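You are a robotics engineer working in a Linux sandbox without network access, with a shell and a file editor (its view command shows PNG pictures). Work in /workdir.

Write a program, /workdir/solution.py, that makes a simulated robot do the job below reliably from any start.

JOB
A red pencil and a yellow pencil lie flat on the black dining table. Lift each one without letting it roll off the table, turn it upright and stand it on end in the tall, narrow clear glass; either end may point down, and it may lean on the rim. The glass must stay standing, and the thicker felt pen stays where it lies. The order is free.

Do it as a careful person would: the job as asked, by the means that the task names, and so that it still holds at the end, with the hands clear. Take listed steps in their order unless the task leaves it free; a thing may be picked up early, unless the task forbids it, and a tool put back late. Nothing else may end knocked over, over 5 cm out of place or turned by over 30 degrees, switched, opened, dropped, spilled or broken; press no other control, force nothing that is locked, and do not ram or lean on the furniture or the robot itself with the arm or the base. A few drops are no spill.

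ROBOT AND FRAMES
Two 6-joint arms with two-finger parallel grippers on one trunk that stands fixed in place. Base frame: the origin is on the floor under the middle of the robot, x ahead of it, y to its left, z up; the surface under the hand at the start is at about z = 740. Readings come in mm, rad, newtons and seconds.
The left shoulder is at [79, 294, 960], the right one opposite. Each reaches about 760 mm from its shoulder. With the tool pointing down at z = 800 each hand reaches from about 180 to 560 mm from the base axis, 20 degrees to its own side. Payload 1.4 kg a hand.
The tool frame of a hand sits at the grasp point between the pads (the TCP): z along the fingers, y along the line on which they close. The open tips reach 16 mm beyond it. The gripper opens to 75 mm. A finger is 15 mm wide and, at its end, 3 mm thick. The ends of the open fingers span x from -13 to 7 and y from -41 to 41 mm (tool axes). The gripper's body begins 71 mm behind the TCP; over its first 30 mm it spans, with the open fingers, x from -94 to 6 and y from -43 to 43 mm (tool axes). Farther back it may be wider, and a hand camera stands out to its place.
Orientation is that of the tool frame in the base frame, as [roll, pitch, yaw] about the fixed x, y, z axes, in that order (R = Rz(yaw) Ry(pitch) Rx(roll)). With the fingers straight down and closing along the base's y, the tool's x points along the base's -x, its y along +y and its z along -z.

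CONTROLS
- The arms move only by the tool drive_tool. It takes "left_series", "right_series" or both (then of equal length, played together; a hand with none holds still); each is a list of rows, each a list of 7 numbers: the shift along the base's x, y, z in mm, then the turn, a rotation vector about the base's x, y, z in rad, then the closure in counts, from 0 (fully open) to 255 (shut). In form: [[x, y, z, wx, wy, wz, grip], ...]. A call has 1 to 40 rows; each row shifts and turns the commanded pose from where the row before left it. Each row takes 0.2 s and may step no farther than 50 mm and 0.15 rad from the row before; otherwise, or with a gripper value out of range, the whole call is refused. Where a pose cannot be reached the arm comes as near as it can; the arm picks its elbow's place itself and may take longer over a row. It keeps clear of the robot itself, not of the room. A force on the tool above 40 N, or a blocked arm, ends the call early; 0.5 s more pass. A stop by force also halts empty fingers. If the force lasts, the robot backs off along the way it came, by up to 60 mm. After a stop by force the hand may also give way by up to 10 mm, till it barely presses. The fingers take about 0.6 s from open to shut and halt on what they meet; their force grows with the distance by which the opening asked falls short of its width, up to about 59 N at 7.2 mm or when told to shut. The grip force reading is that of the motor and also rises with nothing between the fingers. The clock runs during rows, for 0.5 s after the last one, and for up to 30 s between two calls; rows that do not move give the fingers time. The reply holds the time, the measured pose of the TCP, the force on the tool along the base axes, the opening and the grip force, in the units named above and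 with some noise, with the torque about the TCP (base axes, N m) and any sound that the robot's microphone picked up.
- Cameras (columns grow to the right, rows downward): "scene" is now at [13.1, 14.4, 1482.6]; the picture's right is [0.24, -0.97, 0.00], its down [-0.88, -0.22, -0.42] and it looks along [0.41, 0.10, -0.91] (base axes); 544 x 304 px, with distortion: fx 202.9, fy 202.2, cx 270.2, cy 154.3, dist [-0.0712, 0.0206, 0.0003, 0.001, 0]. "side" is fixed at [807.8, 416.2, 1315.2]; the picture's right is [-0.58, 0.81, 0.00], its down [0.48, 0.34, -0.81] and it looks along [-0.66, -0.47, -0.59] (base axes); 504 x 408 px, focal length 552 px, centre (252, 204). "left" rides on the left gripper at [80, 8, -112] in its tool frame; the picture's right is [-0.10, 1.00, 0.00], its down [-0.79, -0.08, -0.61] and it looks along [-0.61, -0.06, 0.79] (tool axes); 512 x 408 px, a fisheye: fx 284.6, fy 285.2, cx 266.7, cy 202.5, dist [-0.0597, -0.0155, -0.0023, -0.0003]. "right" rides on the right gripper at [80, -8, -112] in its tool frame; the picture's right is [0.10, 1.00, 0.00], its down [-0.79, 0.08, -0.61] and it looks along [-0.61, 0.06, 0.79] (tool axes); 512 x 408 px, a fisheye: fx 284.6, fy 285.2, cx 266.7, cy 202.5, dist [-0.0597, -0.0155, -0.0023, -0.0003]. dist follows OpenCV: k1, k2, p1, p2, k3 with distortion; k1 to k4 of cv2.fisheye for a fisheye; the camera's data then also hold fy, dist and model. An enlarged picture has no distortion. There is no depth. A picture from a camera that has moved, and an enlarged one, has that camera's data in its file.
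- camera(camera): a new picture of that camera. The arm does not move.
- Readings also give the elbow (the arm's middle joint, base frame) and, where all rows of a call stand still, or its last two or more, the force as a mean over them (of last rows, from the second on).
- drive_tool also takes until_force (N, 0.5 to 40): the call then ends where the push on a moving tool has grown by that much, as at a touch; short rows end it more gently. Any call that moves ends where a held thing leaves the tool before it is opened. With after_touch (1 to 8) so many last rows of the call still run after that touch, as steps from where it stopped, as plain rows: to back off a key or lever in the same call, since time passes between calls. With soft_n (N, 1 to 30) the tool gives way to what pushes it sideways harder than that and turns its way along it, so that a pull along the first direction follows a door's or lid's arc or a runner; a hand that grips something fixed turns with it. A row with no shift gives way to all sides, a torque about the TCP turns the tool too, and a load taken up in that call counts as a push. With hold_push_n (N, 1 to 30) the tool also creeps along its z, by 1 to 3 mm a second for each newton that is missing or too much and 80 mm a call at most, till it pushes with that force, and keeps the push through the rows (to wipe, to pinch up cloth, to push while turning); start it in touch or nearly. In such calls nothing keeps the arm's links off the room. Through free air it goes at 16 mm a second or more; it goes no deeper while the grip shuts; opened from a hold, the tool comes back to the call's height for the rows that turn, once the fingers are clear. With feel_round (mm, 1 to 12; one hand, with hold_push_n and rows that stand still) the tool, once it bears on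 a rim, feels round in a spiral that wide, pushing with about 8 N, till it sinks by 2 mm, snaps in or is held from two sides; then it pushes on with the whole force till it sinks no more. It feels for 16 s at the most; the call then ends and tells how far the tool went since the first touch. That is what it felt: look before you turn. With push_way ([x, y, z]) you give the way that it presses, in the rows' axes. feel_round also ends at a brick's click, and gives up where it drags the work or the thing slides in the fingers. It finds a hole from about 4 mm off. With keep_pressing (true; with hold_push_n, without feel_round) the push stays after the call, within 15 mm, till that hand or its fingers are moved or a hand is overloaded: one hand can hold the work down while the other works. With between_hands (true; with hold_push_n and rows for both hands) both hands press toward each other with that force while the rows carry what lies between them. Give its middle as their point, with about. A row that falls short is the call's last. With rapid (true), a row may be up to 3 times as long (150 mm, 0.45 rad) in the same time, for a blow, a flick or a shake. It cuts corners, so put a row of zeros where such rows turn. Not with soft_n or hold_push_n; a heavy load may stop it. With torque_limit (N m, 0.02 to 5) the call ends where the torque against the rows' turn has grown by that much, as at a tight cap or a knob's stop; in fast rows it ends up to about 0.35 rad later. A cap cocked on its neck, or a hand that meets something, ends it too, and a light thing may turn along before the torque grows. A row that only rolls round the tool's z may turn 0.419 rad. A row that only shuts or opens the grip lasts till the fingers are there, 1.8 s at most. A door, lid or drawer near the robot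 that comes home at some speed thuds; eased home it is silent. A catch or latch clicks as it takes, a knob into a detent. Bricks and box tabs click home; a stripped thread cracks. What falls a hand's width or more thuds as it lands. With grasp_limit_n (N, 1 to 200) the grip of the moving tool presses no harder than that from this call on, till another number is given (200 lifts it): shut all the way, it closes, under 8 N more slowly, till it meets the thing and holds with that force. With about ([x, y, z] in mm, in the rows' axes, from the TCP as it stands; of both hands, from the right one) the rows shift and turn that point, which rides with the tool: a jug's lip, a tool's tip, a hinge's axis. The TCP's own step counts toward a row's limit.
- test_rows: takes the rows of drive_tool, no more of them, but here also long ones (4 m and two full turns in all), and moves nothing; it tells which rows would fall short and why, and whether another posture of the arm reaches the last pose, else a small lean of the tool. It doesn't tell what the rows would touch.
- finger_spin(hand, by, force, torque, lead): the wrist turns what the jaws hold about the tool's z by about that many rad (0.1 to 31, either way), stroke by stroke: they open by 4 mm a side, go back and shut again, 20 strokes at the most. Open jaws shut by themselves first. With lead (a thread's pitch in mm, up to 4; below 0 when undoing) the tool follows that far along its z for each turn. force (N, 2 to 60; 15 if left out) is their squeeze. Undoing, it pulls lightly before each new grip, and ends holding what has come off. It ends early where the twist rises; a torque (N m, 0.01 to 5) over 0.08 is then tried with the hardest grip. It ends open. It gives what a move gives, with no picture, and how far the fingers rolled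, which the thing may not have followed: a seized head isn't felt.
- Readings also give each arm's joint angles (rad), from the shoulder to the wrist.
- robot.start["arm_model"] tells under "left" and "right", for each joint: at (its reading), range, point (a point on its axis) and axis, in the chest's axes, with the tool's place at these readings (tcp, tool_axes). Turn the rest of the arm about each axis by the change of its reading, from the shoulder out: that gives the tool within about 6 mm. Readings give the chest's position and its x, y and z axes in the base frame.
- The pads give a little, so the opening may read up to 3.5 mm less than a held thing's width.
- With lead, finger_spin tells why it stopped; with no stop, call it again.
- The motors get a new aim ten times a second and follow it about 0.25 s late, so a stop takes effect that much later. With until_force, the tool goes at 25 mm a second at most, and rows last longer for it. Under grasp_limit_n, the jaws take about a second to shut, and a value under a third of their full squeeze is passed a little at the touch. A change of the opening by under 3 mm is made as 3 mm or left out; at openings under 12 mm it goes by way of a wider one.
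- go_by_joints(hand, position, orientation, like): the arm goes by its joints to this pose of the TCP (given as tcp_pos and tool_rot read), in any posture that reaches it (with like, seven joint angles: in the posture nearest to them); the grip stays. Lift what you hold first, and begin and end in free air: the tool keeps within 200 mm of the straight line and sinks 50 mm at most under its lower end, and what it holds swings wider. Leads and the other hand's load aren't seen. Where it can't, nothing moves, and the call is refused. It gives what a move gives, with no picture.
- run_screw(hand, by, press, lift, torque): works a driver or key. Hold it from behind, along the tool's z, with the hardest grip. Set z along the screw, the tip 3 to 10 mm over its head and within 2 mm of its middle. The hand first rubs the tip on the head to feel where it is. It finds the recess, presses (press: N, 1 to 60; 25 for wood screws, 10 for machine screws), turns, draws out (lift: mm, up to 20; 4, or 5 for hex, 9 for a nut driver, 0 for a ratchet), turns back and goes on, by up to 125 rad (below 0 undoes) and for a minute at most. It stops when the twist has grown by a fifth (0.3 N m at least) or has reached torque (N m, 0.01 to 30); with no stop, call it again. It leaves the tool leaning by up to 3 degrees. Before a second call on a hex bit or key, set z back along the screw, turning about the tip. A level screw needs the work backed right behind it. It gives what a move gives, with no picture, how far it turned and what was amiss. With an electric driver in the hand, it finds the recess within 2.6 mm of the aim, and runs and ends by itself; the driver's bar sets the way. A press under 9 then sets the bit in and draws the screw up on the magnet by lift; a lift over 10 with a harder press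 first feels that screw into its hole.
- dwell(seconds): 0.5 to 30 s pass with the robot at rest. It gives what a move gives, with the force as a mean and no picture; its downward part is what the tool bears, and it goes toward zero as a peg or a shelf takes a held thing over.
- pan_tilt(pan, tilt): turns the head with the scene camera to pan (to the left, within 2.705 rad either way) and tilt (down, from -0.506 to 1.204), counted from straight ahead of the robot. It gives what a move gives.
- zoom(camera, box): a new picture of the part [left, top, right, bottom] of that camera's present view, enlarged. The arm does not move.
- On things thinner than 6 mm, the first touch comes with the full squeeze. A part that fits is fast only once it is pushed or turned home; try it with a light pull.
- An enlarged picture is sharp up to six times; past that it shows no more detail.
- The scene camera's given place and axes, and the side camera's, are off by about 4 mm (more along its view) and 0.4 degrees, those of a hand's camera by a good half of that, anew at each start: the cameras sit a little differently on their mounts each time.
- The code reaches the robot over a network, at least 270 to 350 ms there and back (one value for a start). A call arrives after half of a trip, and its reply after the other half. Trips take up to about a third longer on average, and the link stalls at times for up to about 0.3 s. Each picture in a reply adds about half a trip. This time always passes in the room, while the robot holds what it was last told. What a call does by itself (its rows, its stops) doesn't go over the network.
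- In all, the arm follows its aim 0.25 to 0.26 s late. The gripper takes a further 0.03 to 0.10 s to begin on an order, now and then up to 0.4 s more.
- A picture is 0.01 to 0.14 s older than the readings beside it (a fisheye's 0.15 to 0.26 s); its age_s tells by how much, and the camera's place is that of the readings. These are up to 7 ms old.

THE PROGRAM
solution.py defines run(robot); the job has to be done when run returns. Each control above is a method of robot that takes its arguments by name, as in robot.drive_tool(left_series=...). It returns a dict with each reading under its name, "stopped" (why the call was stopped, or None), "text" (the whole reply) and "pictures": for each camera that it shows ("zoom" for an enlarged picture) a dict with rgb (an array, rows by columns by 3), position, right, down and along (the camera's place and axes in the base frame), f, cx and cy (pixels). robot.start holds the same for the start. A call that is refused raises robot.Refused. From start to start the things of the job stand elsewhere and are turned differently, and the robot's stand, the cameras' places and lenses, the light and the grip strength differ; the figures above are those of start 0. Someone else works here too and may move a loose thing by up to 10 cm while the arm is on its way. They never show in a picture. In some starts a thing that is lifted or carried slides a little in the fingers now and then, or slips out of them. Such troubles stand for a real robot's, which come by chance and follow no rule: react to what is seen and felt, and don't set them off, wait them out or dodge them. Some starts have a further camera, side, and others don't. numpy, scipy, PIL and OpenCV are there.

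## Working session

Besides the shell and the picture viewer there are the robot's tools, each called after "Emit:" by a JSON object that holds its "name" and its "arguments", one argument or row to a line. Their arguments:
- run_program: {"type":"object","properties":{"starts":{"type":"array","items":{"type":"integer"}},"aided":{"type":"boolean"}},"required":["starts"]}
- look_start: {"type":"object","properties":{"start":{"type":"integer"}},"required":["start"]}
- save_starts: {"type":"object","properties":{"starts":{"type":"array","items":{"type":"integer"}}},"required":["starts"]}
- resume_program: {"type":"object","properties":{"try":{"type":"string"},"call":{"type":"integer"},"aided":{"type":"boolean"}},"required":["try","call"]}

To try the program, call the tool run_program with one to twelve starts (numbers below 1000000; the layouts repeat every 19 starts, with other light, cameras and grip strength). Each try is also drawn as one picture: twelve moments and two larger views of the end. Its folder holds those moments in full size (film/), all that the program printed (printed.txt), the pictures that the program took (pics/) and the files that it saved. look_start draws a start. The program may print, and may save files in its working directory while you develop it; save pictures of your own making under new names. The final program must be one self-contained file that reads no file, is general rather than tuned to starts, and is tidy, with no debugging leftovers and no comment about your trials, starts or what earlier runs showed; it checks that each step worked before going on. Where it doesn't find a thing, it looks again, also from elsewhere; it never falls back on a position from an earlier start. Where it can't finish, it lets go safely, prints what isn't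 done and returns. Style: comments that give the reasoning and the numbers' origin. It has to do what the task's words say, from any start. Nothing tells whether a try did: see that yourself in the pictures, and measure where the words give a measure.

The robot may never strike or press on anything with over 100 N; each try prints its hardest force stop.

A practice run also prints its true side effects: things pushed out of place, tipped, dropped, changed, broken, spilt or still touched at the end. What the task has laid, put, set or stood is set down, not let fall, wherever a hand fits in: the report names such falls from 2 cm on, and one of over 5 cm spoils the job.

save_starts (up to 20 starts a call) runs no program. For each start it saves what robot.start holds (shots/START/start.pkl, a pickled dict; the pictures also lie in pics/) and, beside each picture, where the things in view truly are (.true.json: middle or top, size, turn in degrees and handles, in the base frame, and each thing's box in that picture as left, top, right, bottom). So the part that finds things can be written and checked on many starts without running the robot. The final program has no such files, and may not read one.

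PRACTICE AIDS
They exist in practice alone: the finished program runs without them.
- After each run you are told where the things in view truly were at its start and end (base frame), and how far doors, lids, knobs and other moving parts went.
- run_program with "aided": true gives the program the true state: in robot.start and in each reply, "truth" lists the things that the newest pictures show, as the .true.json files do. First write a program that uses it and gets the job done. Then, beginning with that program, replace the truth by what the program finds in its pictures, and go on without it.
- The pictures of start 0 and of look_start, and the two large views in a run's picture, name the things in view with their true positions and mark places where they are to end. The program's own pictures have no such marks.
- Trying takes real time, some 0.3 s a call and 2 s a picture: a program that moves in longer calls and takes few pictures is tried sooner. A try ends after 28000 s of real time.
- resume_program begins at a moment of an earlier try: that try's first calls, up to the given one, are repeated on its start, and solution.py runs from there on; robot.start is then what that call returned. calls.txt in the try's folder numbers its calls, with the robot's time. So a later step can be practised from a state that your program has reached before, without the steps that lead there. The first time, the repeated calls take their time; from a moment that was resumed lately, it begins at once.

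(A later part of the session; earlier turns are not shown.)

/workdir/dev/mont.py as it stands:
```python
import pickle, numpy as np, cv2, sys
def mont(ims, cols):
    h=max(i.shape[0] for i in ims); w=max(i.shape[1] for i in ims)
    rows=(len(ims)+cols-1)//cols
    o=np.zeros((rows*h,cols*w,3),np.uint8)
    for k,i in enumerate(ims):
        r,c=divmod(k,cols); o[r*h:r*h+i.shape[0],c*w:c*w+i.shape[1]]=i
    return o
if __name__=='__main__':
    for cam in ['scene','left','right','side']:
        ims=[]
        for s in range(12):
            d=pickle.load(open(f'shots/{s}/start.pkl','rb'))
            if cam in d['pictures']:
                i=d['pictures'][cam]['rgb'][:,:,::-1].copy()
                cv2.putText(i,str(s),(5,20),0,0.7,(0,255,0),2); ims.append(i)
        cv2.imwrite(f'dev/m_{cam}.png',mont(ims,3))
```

View /workdir/dev/m_scene.png

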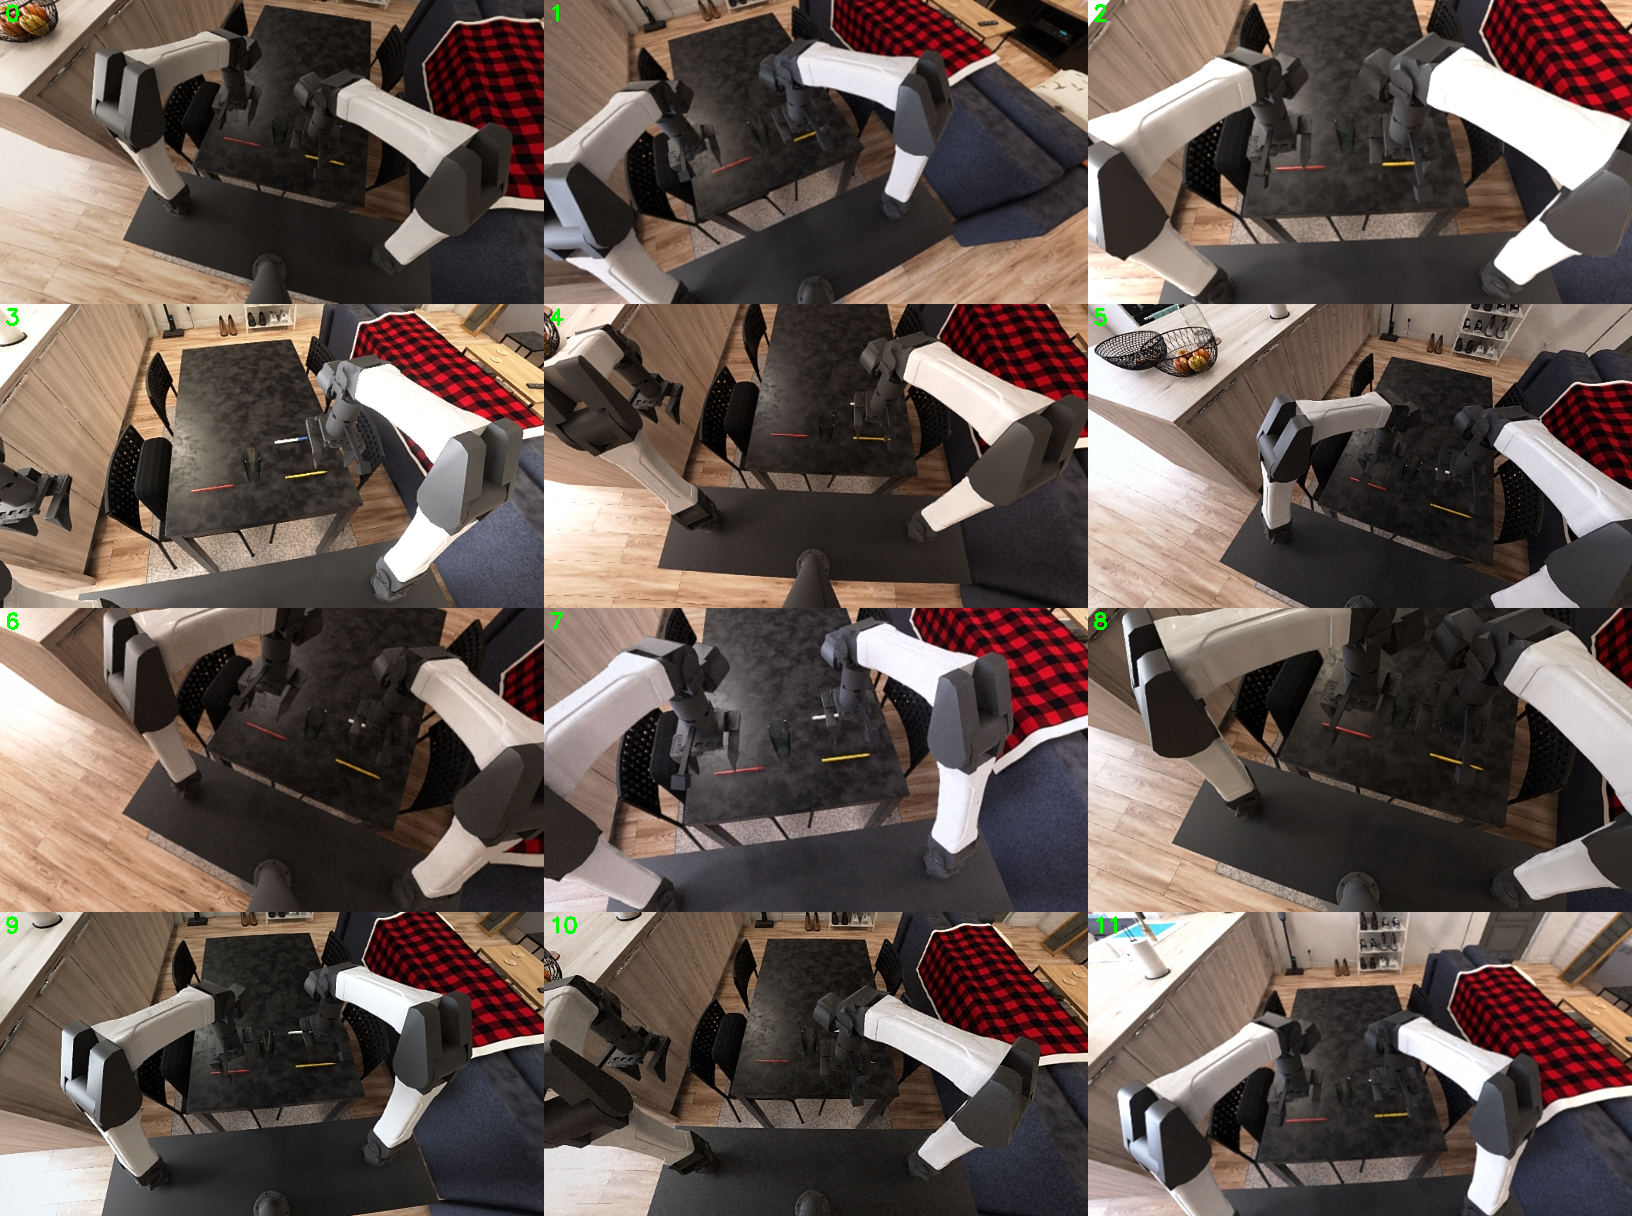

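View /workdir/dev/m_left.png

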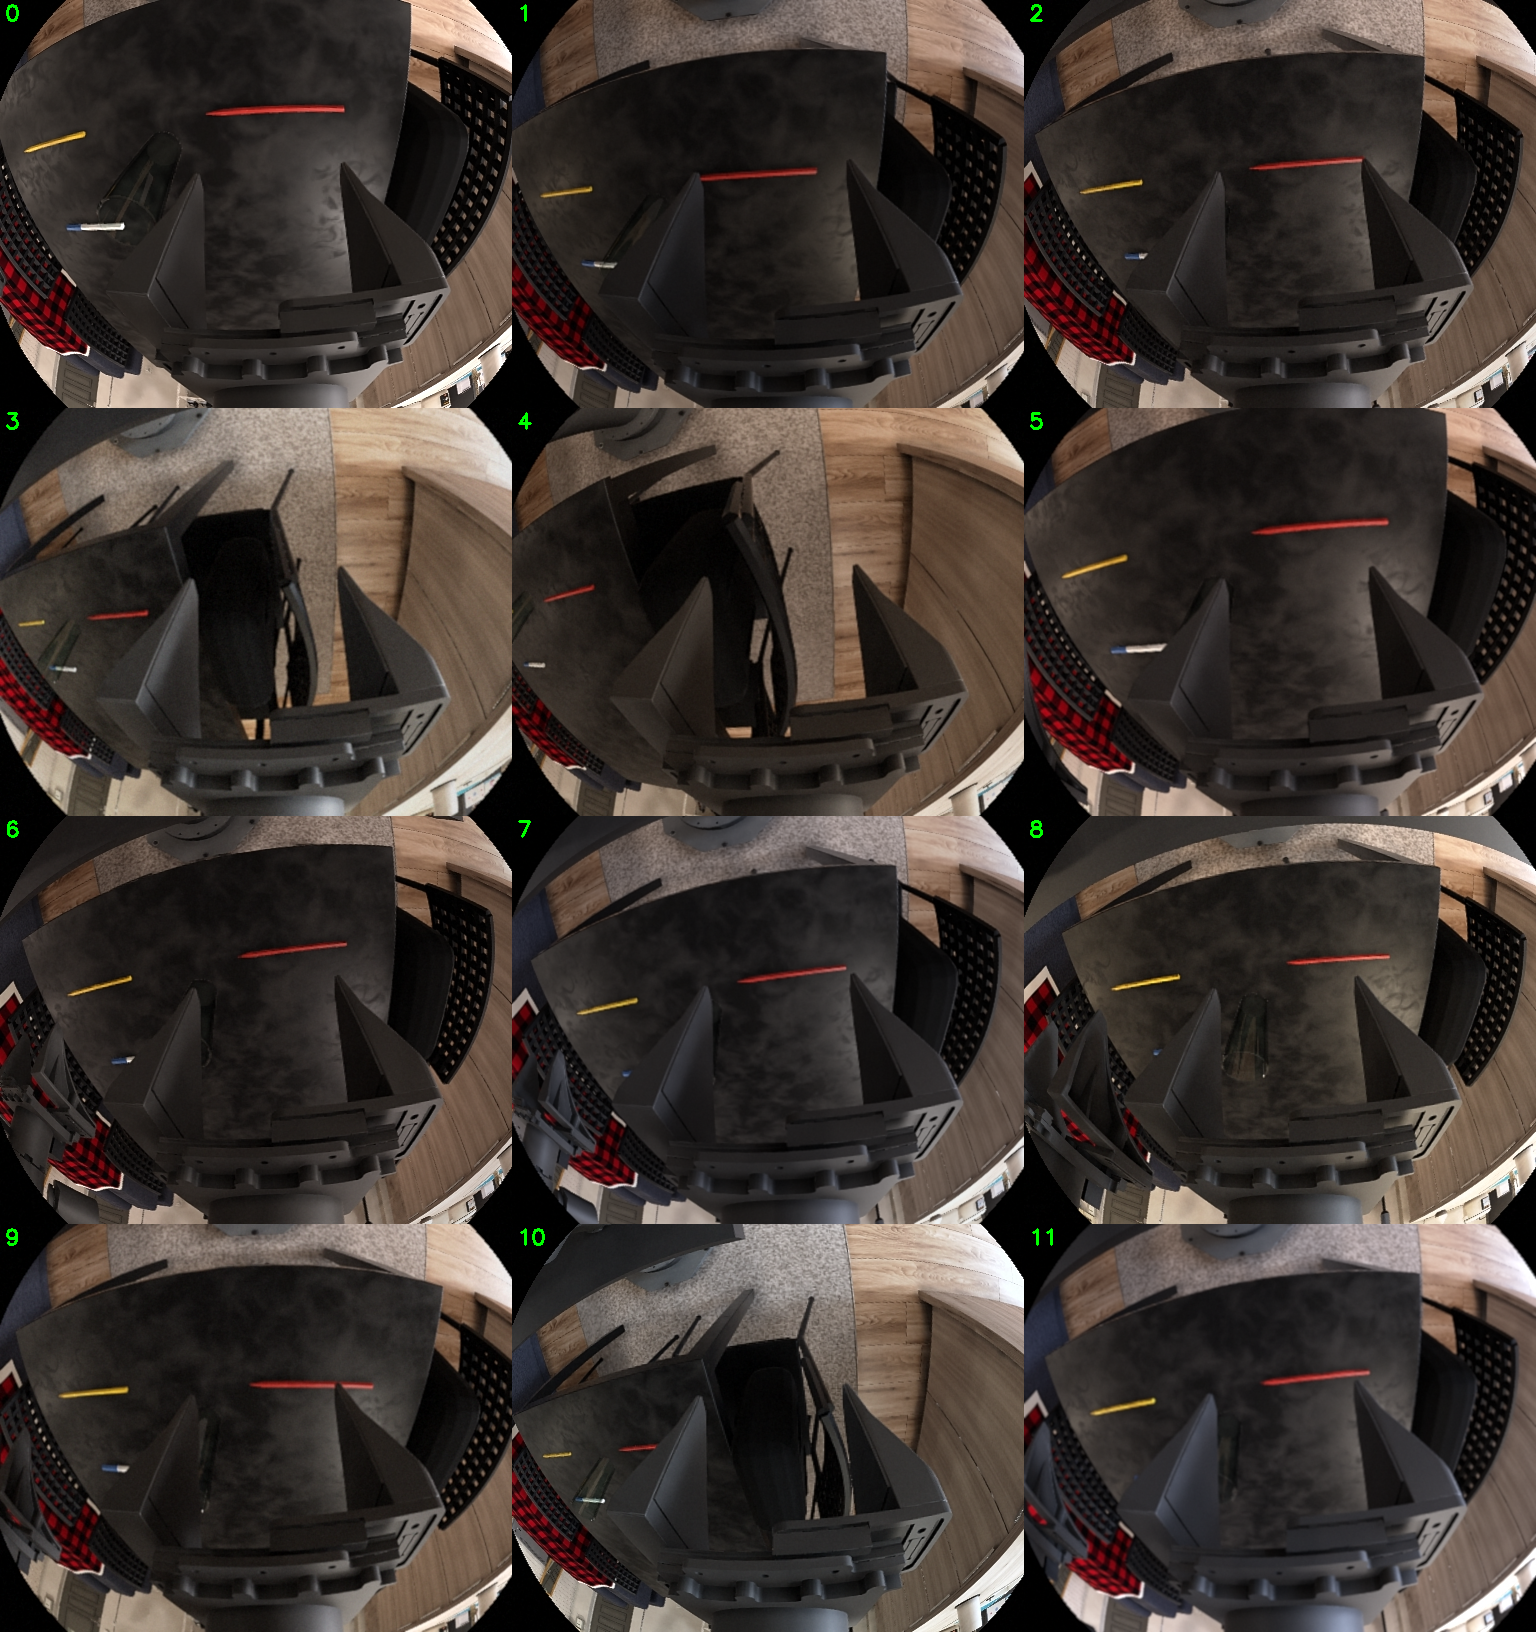

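View /workdir/dev/m_side.png

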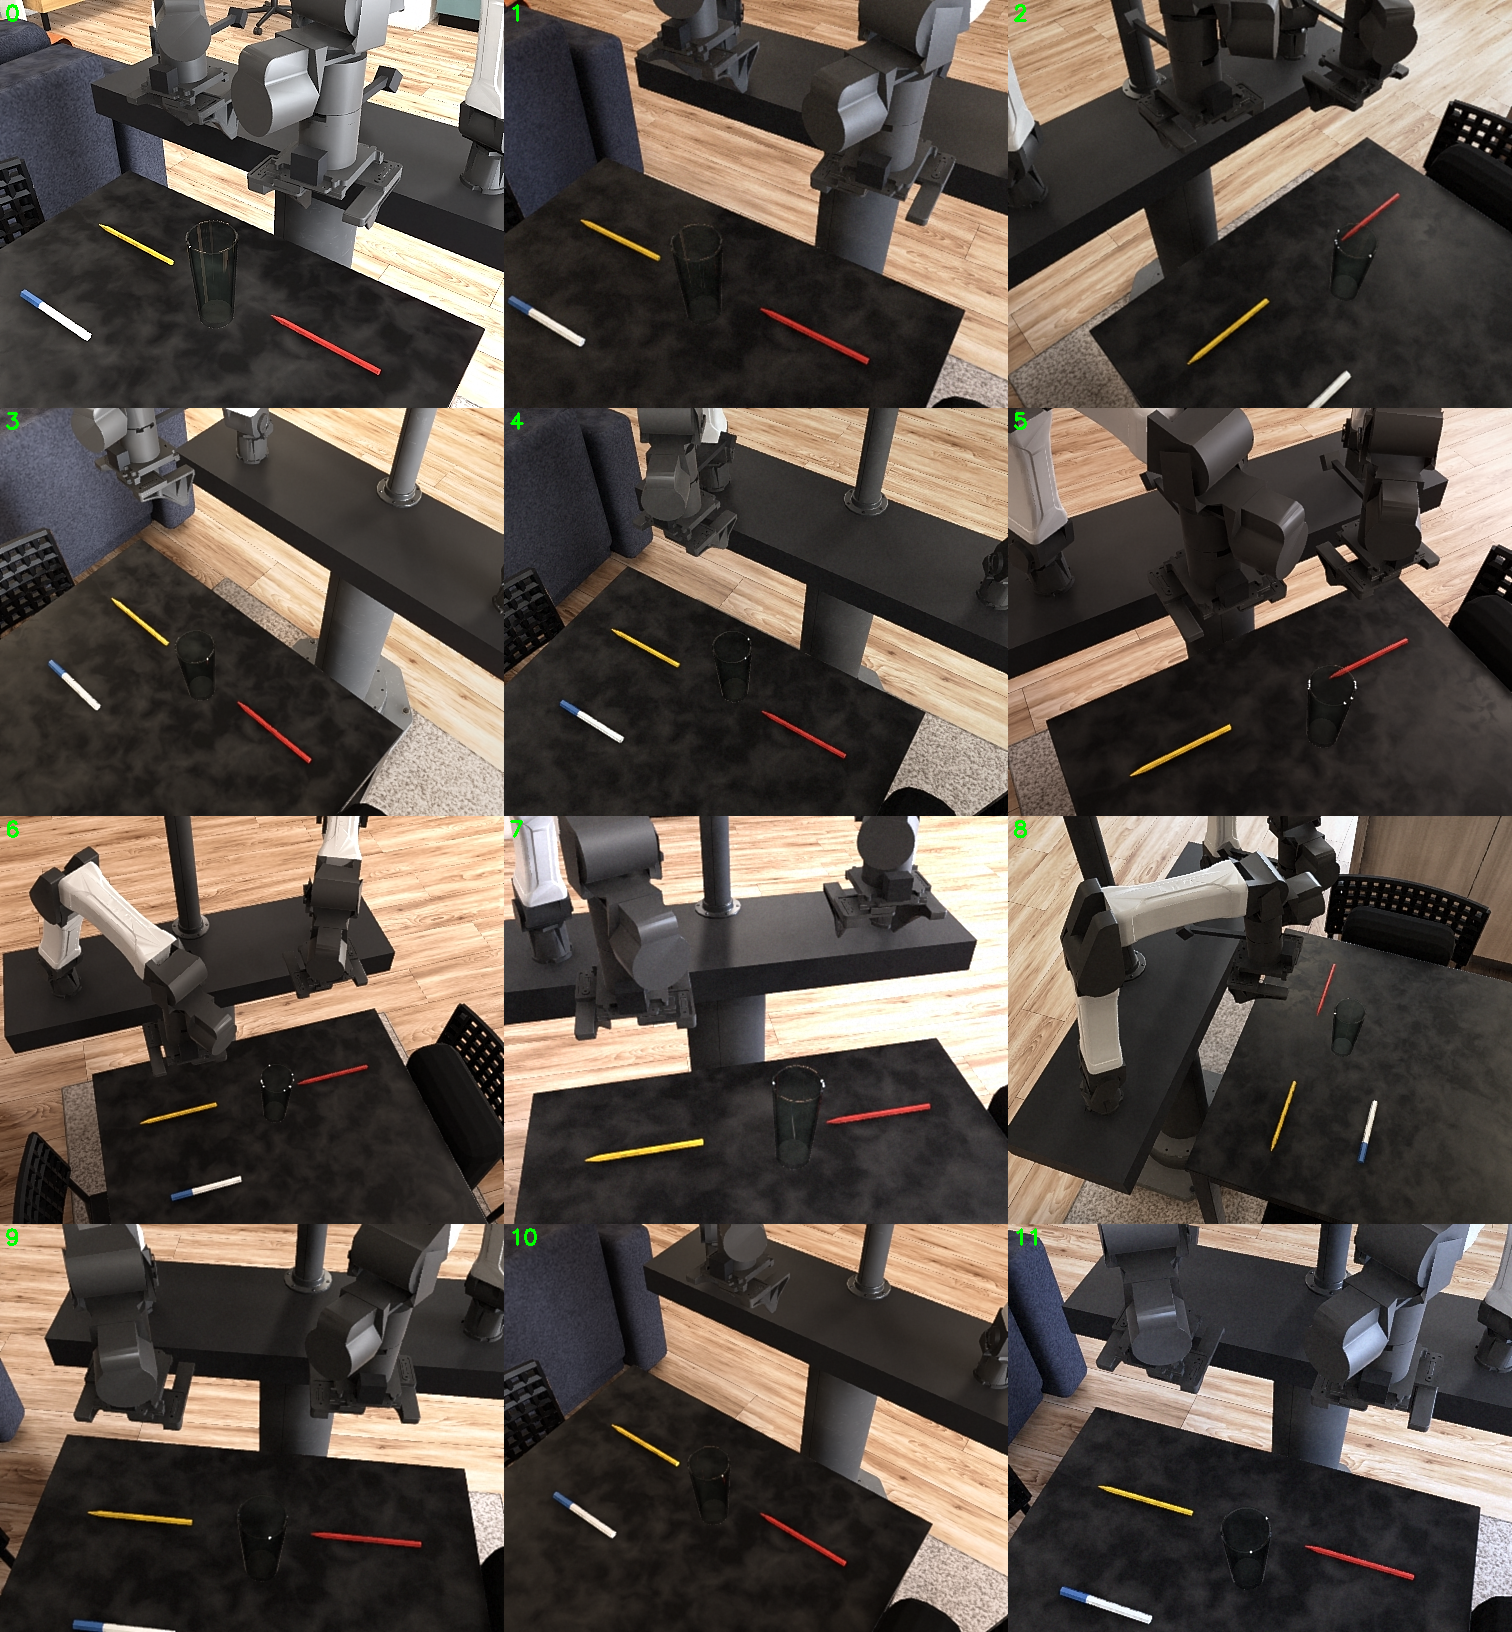

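```bash
cd /workdir; cat > solution.py <<'E'
import numpy as np, cv2, pickle, time
def proj(p, X):
    d=np.asarray(X,float)-p['position']
    x,y,z=d@p['right'],d@p['down'],d@p['along']
    x/=z;y/=z
    if p.get('model')=='radial':
        k=p['dist']; r2=x*x+y*y; s=1+k[0]*r2+k[1]*r2*r2
        x,y=x*s,y*s
    return p['cx']+p['f']*x,p['cy']+p.get('fy',p['f'])*y
def run(robot):
    s=robot.start
    print(s.get('truth'))
    print([m for m in dir(robot) if not m.startswith('_')])
    g=[t for t in s['truth'] if t['name']=='tall glass' and 'centre' in t][0] if isinstance(s['truth'],list) else None
    G=np.array(g['centre'])
    out={}
    L=np.array(s['left_tcp_pos']);R=np.array(s['right_tcp_pos'])
    n=8
    dl=(np.array([300,300,1000])-L)/n; dr=(np.array([300,-300,1000])-R)/n
    r=robot.drive_tool(left_series=[list(dl)+[0,0,0,0]]*n,right_series=[list(dr)+[0,0,0,0]]*n)
    print(r['text']); print(r.keys(), r['pictures'].keys())
    r=robot.pan_tilt(pan=0.0,tilt=1.0); print(r['text'], r['pictures'].keys())
    r=robot.camera(camera='scene'); print(r['text']); p=r['pictures']['scene']; out['scene']=p
    u,v=proj(p,G)
    for z in (2,3,6):
        w,h=544/z,304/z
        r=robot.zoom(camera='scene',box=[int(u-w/2),int(v-h/2),int(u+w/2),int(v+h/2)]); print(r['text']); out[f'z{z}']=r['pictures']['zoom']
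        print({k:(v if k!='rgb' else v.shape) for k,v in r['pictures']['zoom'].items()})
    r=robot.zoom(camera='scene',box=[int(u-30),int(v-30),int(u+30),int(v+30)]); out['zs']=r['pictures']['zoom']
    print({k:(v if k!='rgb' else v.shape) for k,v in r['pictures']['zoom'].items()})
    r=robot.test_rows(left_series=[[100,-200,0,0,0,0,0],[0,0,0,0,-1.2,0,0],[500,0,0,0,0,0,0]]); print(r)
    r=robot.dwell(seconds=0.5); print(r['text'])
    pickle.dump(out,open('out.pkl','wb'))
E
```

```text
(no output)
```

Emit:
{"name": "run_program", "arguments": {
  "starts": [0],
  "aided": true
}}

```text
start 0: the program ran to its end; ended at 8 s after 9 calls; force stops 0; side effects: none; picture: runs/002_start0/film.png
truly, at the start (base frame, mm): coloured pencil middle [370.0, 215.0, 744.0], turned -90.0 degrees; tall glass top [411.0, 73.0, 749.0], turned 2.0 degrees; coloured pencil middle [370.0, -125.0, 744.0], turned -90.0 degrees; tall glass middle [411.0, 73.0, 810.0], turned 2.0 degrees; felt pen middle [540.0, -105.0, 746.0], turned -90.0 degrees; backpack middle [500.0, 439.0, 622.0]
truly, at the end (base frame, mm): coloured pencil middle [370.0, 215.0, 744.0], turned -90.0 degrees; tall glass top [411.0, 73.0, 749.0], turned 2.0 degrees; coloured pencil middle [370.0, -125.0, 744.0], turned -90.0 degrees; tall glass middle [411.0, 73.0, 810.0], turned 2.0 degrees; felt pen middle [540.0, -105.0, 746.0], turned -90.0 degrees; backpack middle [500.0, 439.0, 622.0]
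ray([ 0.0017, -1.    ,  0.    ]), 'down': array([-0.8414, -0.0014, -0.5404]), 'along': array([ 0.5404,  0.0009, -0.8414]), 'f': 1216.3, 'cx': 388.9, 'cy': 88.5, 'age_s': 0.024, 'rgb': (307, 544, 3)}
{'position': array([2.4300e+01, 1.0000e-01, 1.4918e+03]), 'right': array([ 0.0017, -1.    ,  0.    ]), 'down': array([-0.8414, -0.0014, -0.5404]), 'along': array([ 0.5404,  0.0009, -0.8414]), 'f': 1027.8, 'cx': 370.1, 'cy': 98.8, 'age_s': 0.039, 'rgb': (307, 544, 3)}
{'stopped': None, 'text': 'left hand would fall short: row 1, 3 (row 1: joint 4 at its end (1 is at the shoulder); short by 33.0 mm and 0.0 rad; no clear posture reaches the last pose from here)', 'left hand would fall short': 'row 1, 3 (row 1: joint 4 at its end (1 is at the shoulder); short by 33.0 mm and 0.0 rad; no clear posture reaches the last pose from here)', 'truth': [{'name': 'coloured pencil', 'centre': [370.0, 215.0, 744.0], 'size': [160.0, 8.0, 7.0], 'yaw': -90.0, 'tilt': 0, 'foot_top_z': [740.0, 747.0]}, {'name': 'tall glass', 'top': [411.0, 73.0, 749.0], 'size': [32.0, 32.0], 'yaw': 2.0}, {'name': 'coloured pencil', 'centre': [370.0, -125.0, 744.0], 'size': [160.0, 8.0, 7.0], 'yaw': -90.0, 'tilt': 0, 'foot_top_z': [740.0, 747.0]}, {'name': 'tall glass', 'centre': [411.0, 73.0, 810.0], 'size': [64.0, 62.0, 140.0], 'yaw': 2.0, 'tilt': 0, 'foot_top_z': [740.0, 881.0]}, {'name': 'felt pen', 'centre': [540.0, -105.0, 746.0], 'size': [135.0, 12.0, 11.0], 'yaw': -90.0, 'tilt': 0, 'foot_top_z': [740.0, 751.0]}, {'name': 'backpack', 'centre': [500.0, 439.0, 622.0], 'corners': [[620.0, 389.0, 572.0], [620.0, 491.0, 508.0], [380.0, 491.0, 508.0], [380.0, 389.0, 573.0]], 'top_z': 787.0}], 'pictures': {}}
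t: 7.7
left_tcp_pos: [299.3, 299.3, 995.1]
left_tool_rot: [3.133, -0.01, -3.138]
left_wrist_force: [-0.2, -0.9, -1.1]
left_mean force: [0.27, -0.51, -1.72]
left_moment: [0.0, 0.0, 0.06]
left_gripper_width: 74.9
left_finger_force: 0.0
left_joint angles: [0.009, 0.052, 0.0, 1.712, 1.386, 1.58, 0.01]
left_elbow: [94.0, 300.0, 1224.1]
right_tcp_pos: [301.1, -302.5, 997.4]
right_tool_rot: [-3.135, 0.003, 3.142]
right_wrist_force: [-0.2, -0.3, -1.0]
right_mean force: [-0.35, 0.11, -1.2]
right_moment: [-0.06, -0.04, -0.03]
right_gripper_width: 74.9
right_finger_force: 0.1
right_joint angles: [-0.005, 0.047, 0.0, 1.707, 1.384, 1.578, -0.003]
right_elbow: [92.0, -300.1, 1224.1]
chest position: [-0.0, 0.1, 960.1]
chest axes: [[1.0, 0.0, 0.0], [0.0, 1.0, 0.0], [0.0, 0.0, 1.0]]
head pan, tilt: [0.002, 1.0]
```

```bash
cd /workdir; ls -R runs/002_start0 | head -60; cat runs/002_start0/calls.txt; cut -c1-400 runs/002_start0/printed.txt | head -90
```

```text
runs/002_start0:
calls.txt
film
film.png
out.pkl
pics
printed.txt
solution.py

runs/002_start0/film:
00_0s.png
01_0s.png
02_0s.png
03_4s.png
04_4s.png
05_4s.png
06_4s.png
07_4s.png
08_4s.png
09_8s.png
10_8s.png
11_8s.png

runs/002_start0/pics:
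000_left.json
000_left.png
000_right.json
000_right.png
000_scene.json
000_scene.png
000_side.json
000_side.png
003_scene.json
003_scene.png
004_zoom.json
004_zoom.png
005_zoom.json
005_zoom.png
006_zoom.json
006_zoom.png
007_zoom.json
007_zoom.png
1 2.3 s drive_tool
2 3.8 s pan_tilt
3 4.1 s camera
4 4.6 s zoom
5 5.0 s zoom
6 5.5 s zoom
7 6.0 s zoom
8 6.4 s test_rows
9 7.7 s dwell
[{'name': 'coloured pencil', 'centre': [370.0, 215.0, 744.0], 'size': [160.0, 8.0, 7.0], 'yaw': -90.0, 'tilt': 0, 'foot_top_z': [740.0, 747.0]}, {'name': 'tall glass', 'top': [411.0, 73.0, 749.0], 'size': [32.0, 32.0], 'yaw': 2.0}, {'name': 'coloured pencil', 'centre': [370.0, -125.0, 744.0], 'size': [160.0, 8.0, 7.0], 'yaw': -90.0, 'tilt': 0, 'foot_top_z': [740.0, 747.0]}, {'name': 'tall glass', 
['Refused', 'start']
t: 2.3
left_tcp_pos: [299.0, 299.1, 994.9]
left_tool_rot: [3.133, -0.012, -3.14]
left_wrist_force: [-0.3, 0.6, -3.7]
left_moment: [-0.01, -0.08, 0.02]
left_gripper_width: 74.9
left_finger_force: 0.1
left_joint angles: [0.009, 0.052, 0.0, 1.714, 1.388, 1.58, 0.01]
left_elbow: [94.0, 300.0, 1224.1]
right_tcp_pos: [300.9, -302.4, 997.2]
right_tool_rot: [-3.135, 0.002, 3.142]
right_wrist_force: [-3.3, 0.6, -2.3]
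right_moment: [-0.09, -0.06, -0.09]
right_gripper_width: 74.9
right_finger_force: 0.2
right_joint angles: [-0.005, 0.047, 0.0, 1.709, 1.384, 1.578, -0.005]
right_elbow: [92.8, -299.8, 1224.0]
left joints allow a turn about the tool's z of: [2.094, -2.094]
right joints allow a turn about the tool's z of: [2.094, -2.094]
chest position: [-0.0, 0.1, 960.1]
chest axes: [[1.0, 0.0, 0.0], [0.0, 1.0, 0.0], [0.0, 0.0, 1.0]]
head pan, tilt: [0.239, 1.14]
dict_keys(['stopped', 'text', 't', 'left_tcp_pos', 'left_tool_rot', 'left_wrist_force', 'left_moment', 'left_gripper_width', 'left_finger_force', 'left_joint angles', 'left_elbow', 'right_tcp_pos', 'right_tool_rot', 'right_wrist_force', 'right_moment', 'right_gripper_width', 'right_finger_force', 'right_joint angles', 'right_elbow', "left joints allow a turn about the tool's z of", "right joints a
t: 3.8
left_tcp_pos: [299.1, 299.2, 994.9]
left_tool_rot: [3.133, -0.012, -3.14]
left_wrist_force: [0.7, -0.1, -1.9]
left_moment: [0.06, -0.02, 0.06]
left_gripper_width: 74.9
left_finger_force: 0.1
left_joint angles: [0.009, 0.054, 0.0, 1.714, 1.386, 1.58, 0.01]
left_elbow: [94.0, 300.0, 1224.1]
right_tcp_pos: [301.1, -302.5, 997.3]
right_tool_rot: [-3.135, 0.003, 3.142]
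right_wrist_force: [-1.0, 0.8, -1.3]
right_moment: [-0.08, -0.02, -0.02]
right_gripper_width: 74.9
right_finger_force: 0.0
right_joint angles: [-0.005, 0.047, 0.0, 1.707, 1.384, 1.578, -0.003]
right_elbow: [92.0, -300.1, 1224.1]
chest position: [-0.0, 0.1, 960.1]
chest axes: [[1.0, 0.0, 0.0], [0.0, 1.0, 0.0], [0.0, 0.0, 1.0]]
head pan, tilt: [0.002, 1.0] dict_keys([])
taken
1.92 times; it has an f, cx and cy of its own
{'position': array([2.4300e+01, 1.0000e-01, 1.4918e+03]), 'right': array([ 0.0017, -1.    ,  0.    ]), 'down': array([-0.8414, -0.0014, -0.5404]), 'along': array([ 0.5404,  0.0009, -0.8414]), 'f': 389.3, 'cx': 312.7, 'cy': 131.7, 'age_s': 0.022, 'rgb': (307, 544, 3)}
2.92 times; it has an f, cx and cy of its own
{'position': array([2.4300e+01, 1.0000e-01, 1.4918e+03]), 'right': array([ 0.0017, -1.    ,  0.    ]), 'down': array([-0.8414, -0.0014, -0.5404]), 'along': array([ 0.5404,  0.0009, -0.8414]), 'f': 593.1, 'cx': 331.1, 'cy': 121.2, 'age_s': 0.03, 'rgb': (307, 544, 3)}
5.99 times; it has an f, cx and cy of its own
{'position': array([2.4300e+01, 1.0000e-01, 1.4918e+03]), 'right': array([ 0.0017, -1.    ,  0.    ]), 'down': array([-0.8414, -0.0014, -0.5404]), 'along': array([ 0.5404,  0.0009, -0.8414]), 'f': 1216.3, 'cx': 388.9, 'cy': 88.5, 'age_s': 0.024, 'rgb': (307, 544, 3)}
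{'position': array([2.4300e+01, 1.0000e-01, 1.4918e+03]), 'right': array([ 0.0017, -1.    ,  0.    ]), 'down': array([-0.8414, -0.0014, -0.5404]), 'along': array([ 0.5404,  0.0009, -0.8414]), 'f': 1027.8, 'cx': 370.1, 'cy': 98.8, 'age_s': 0.039, 'rgb': (307, 544, 3)}
{'stopped': None, 'text': 'left hand would fall short: row 1, 3 (row 1: joint 4 at its end (1 is at the shoulder); short by 33.0 mm and 0.0 rad; no clear posture reaches the last pose from here)', 'left hand would fall short': 'row 1, 3 (row 1: joint 4 at its end (1 is at the shoulder); short by 33.0 mm and 0.0 rad; no clear posture reaches the last pose from here)', 'truth': [{'name': 'coloured p
t: 7.7
left_tcp_pos: [299.3, 299.3, 995.1]
left_tool_rot: [3.133, -0.01, -3.138]
left_wrist_force: [-0.2, -0.9, -1.1]
left_mean force: [0.27, -0.51, -1.72]
left_moment: [0.0, 0.0, 0.06]
left_gripper_width: 74.9
left_finger_force: 0.0
left_joint angles: [0.009, 0.052, 0.0, 1.712, 1.386, 1.58, 0.01]
left_elbow: [94.0, 300.0, 1224.1]
right_tcp_pos: [301.1, -302.5, 997.4]
right_tool_rot: [-3.135, 0.003, 3.142]
right_wrist_force: [-0.2, -0.3, -1.0]
right_mean force: [-0.35, 0.11, -1.2]
right_moment: [-0.06, -0.04, -0.03]
right_gripper_width: 74.9
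right_finger_force: 0.1
right_joint angles: [-0.005, 0.047, 0.0, 1.707, 1.384, 1.578, -0.003]
right_elbow: [92.0, -300.1, 1224.1]
chest position: [-0.0, 0.1, 960.1]
chest axes: [[1.0, 0.0, 0.0], [0.0, 1.0, 0.0], [0.0, 0.0, 1.0]]
head pan, tilt: [0.002, 1.0]
```

View /workdir/runs/002_start0/film.png

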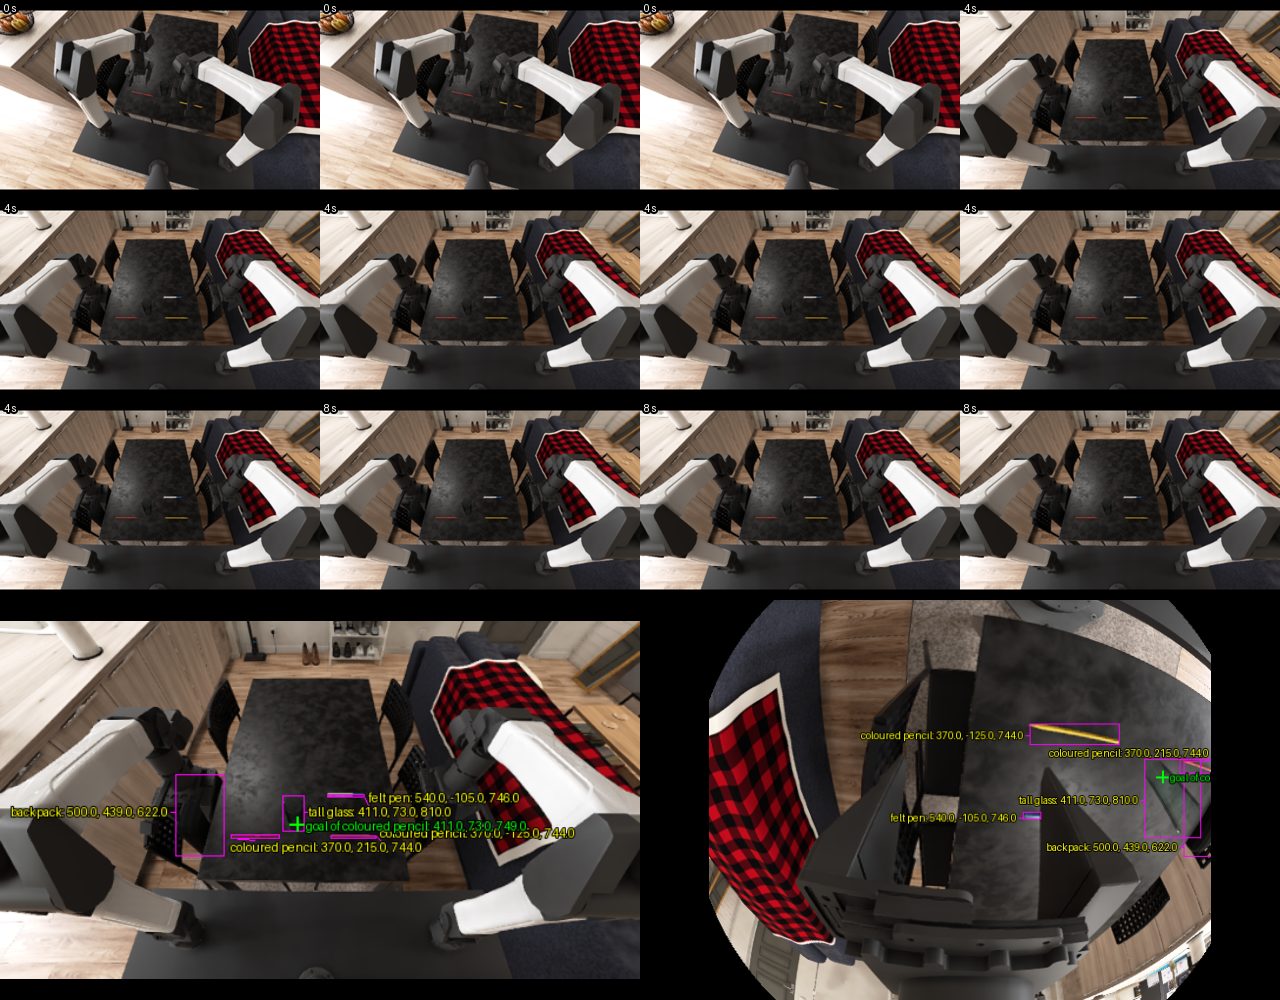

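```bash
cd /workdir; python3 -c "
import cv2,numpy as np,sys
sys.path.insert(0,'dev')
from mont import mont
ims=[cv2.imread(f'runs/002_start0/pics/00{i}_zoom.png') for i in (4,5,6,7)]
ims+= [np.clip(i.astype(float)*3,0,255).astype(np.uint8) for i in ims[1:3]]
cv2.imwrite('dev/t.png',cv2.resize(mont(ims,2),None,fx=1.5,fy=1.5,interpolation=cv2.INTER_CUBIC))"
```

```text
(no output)
```

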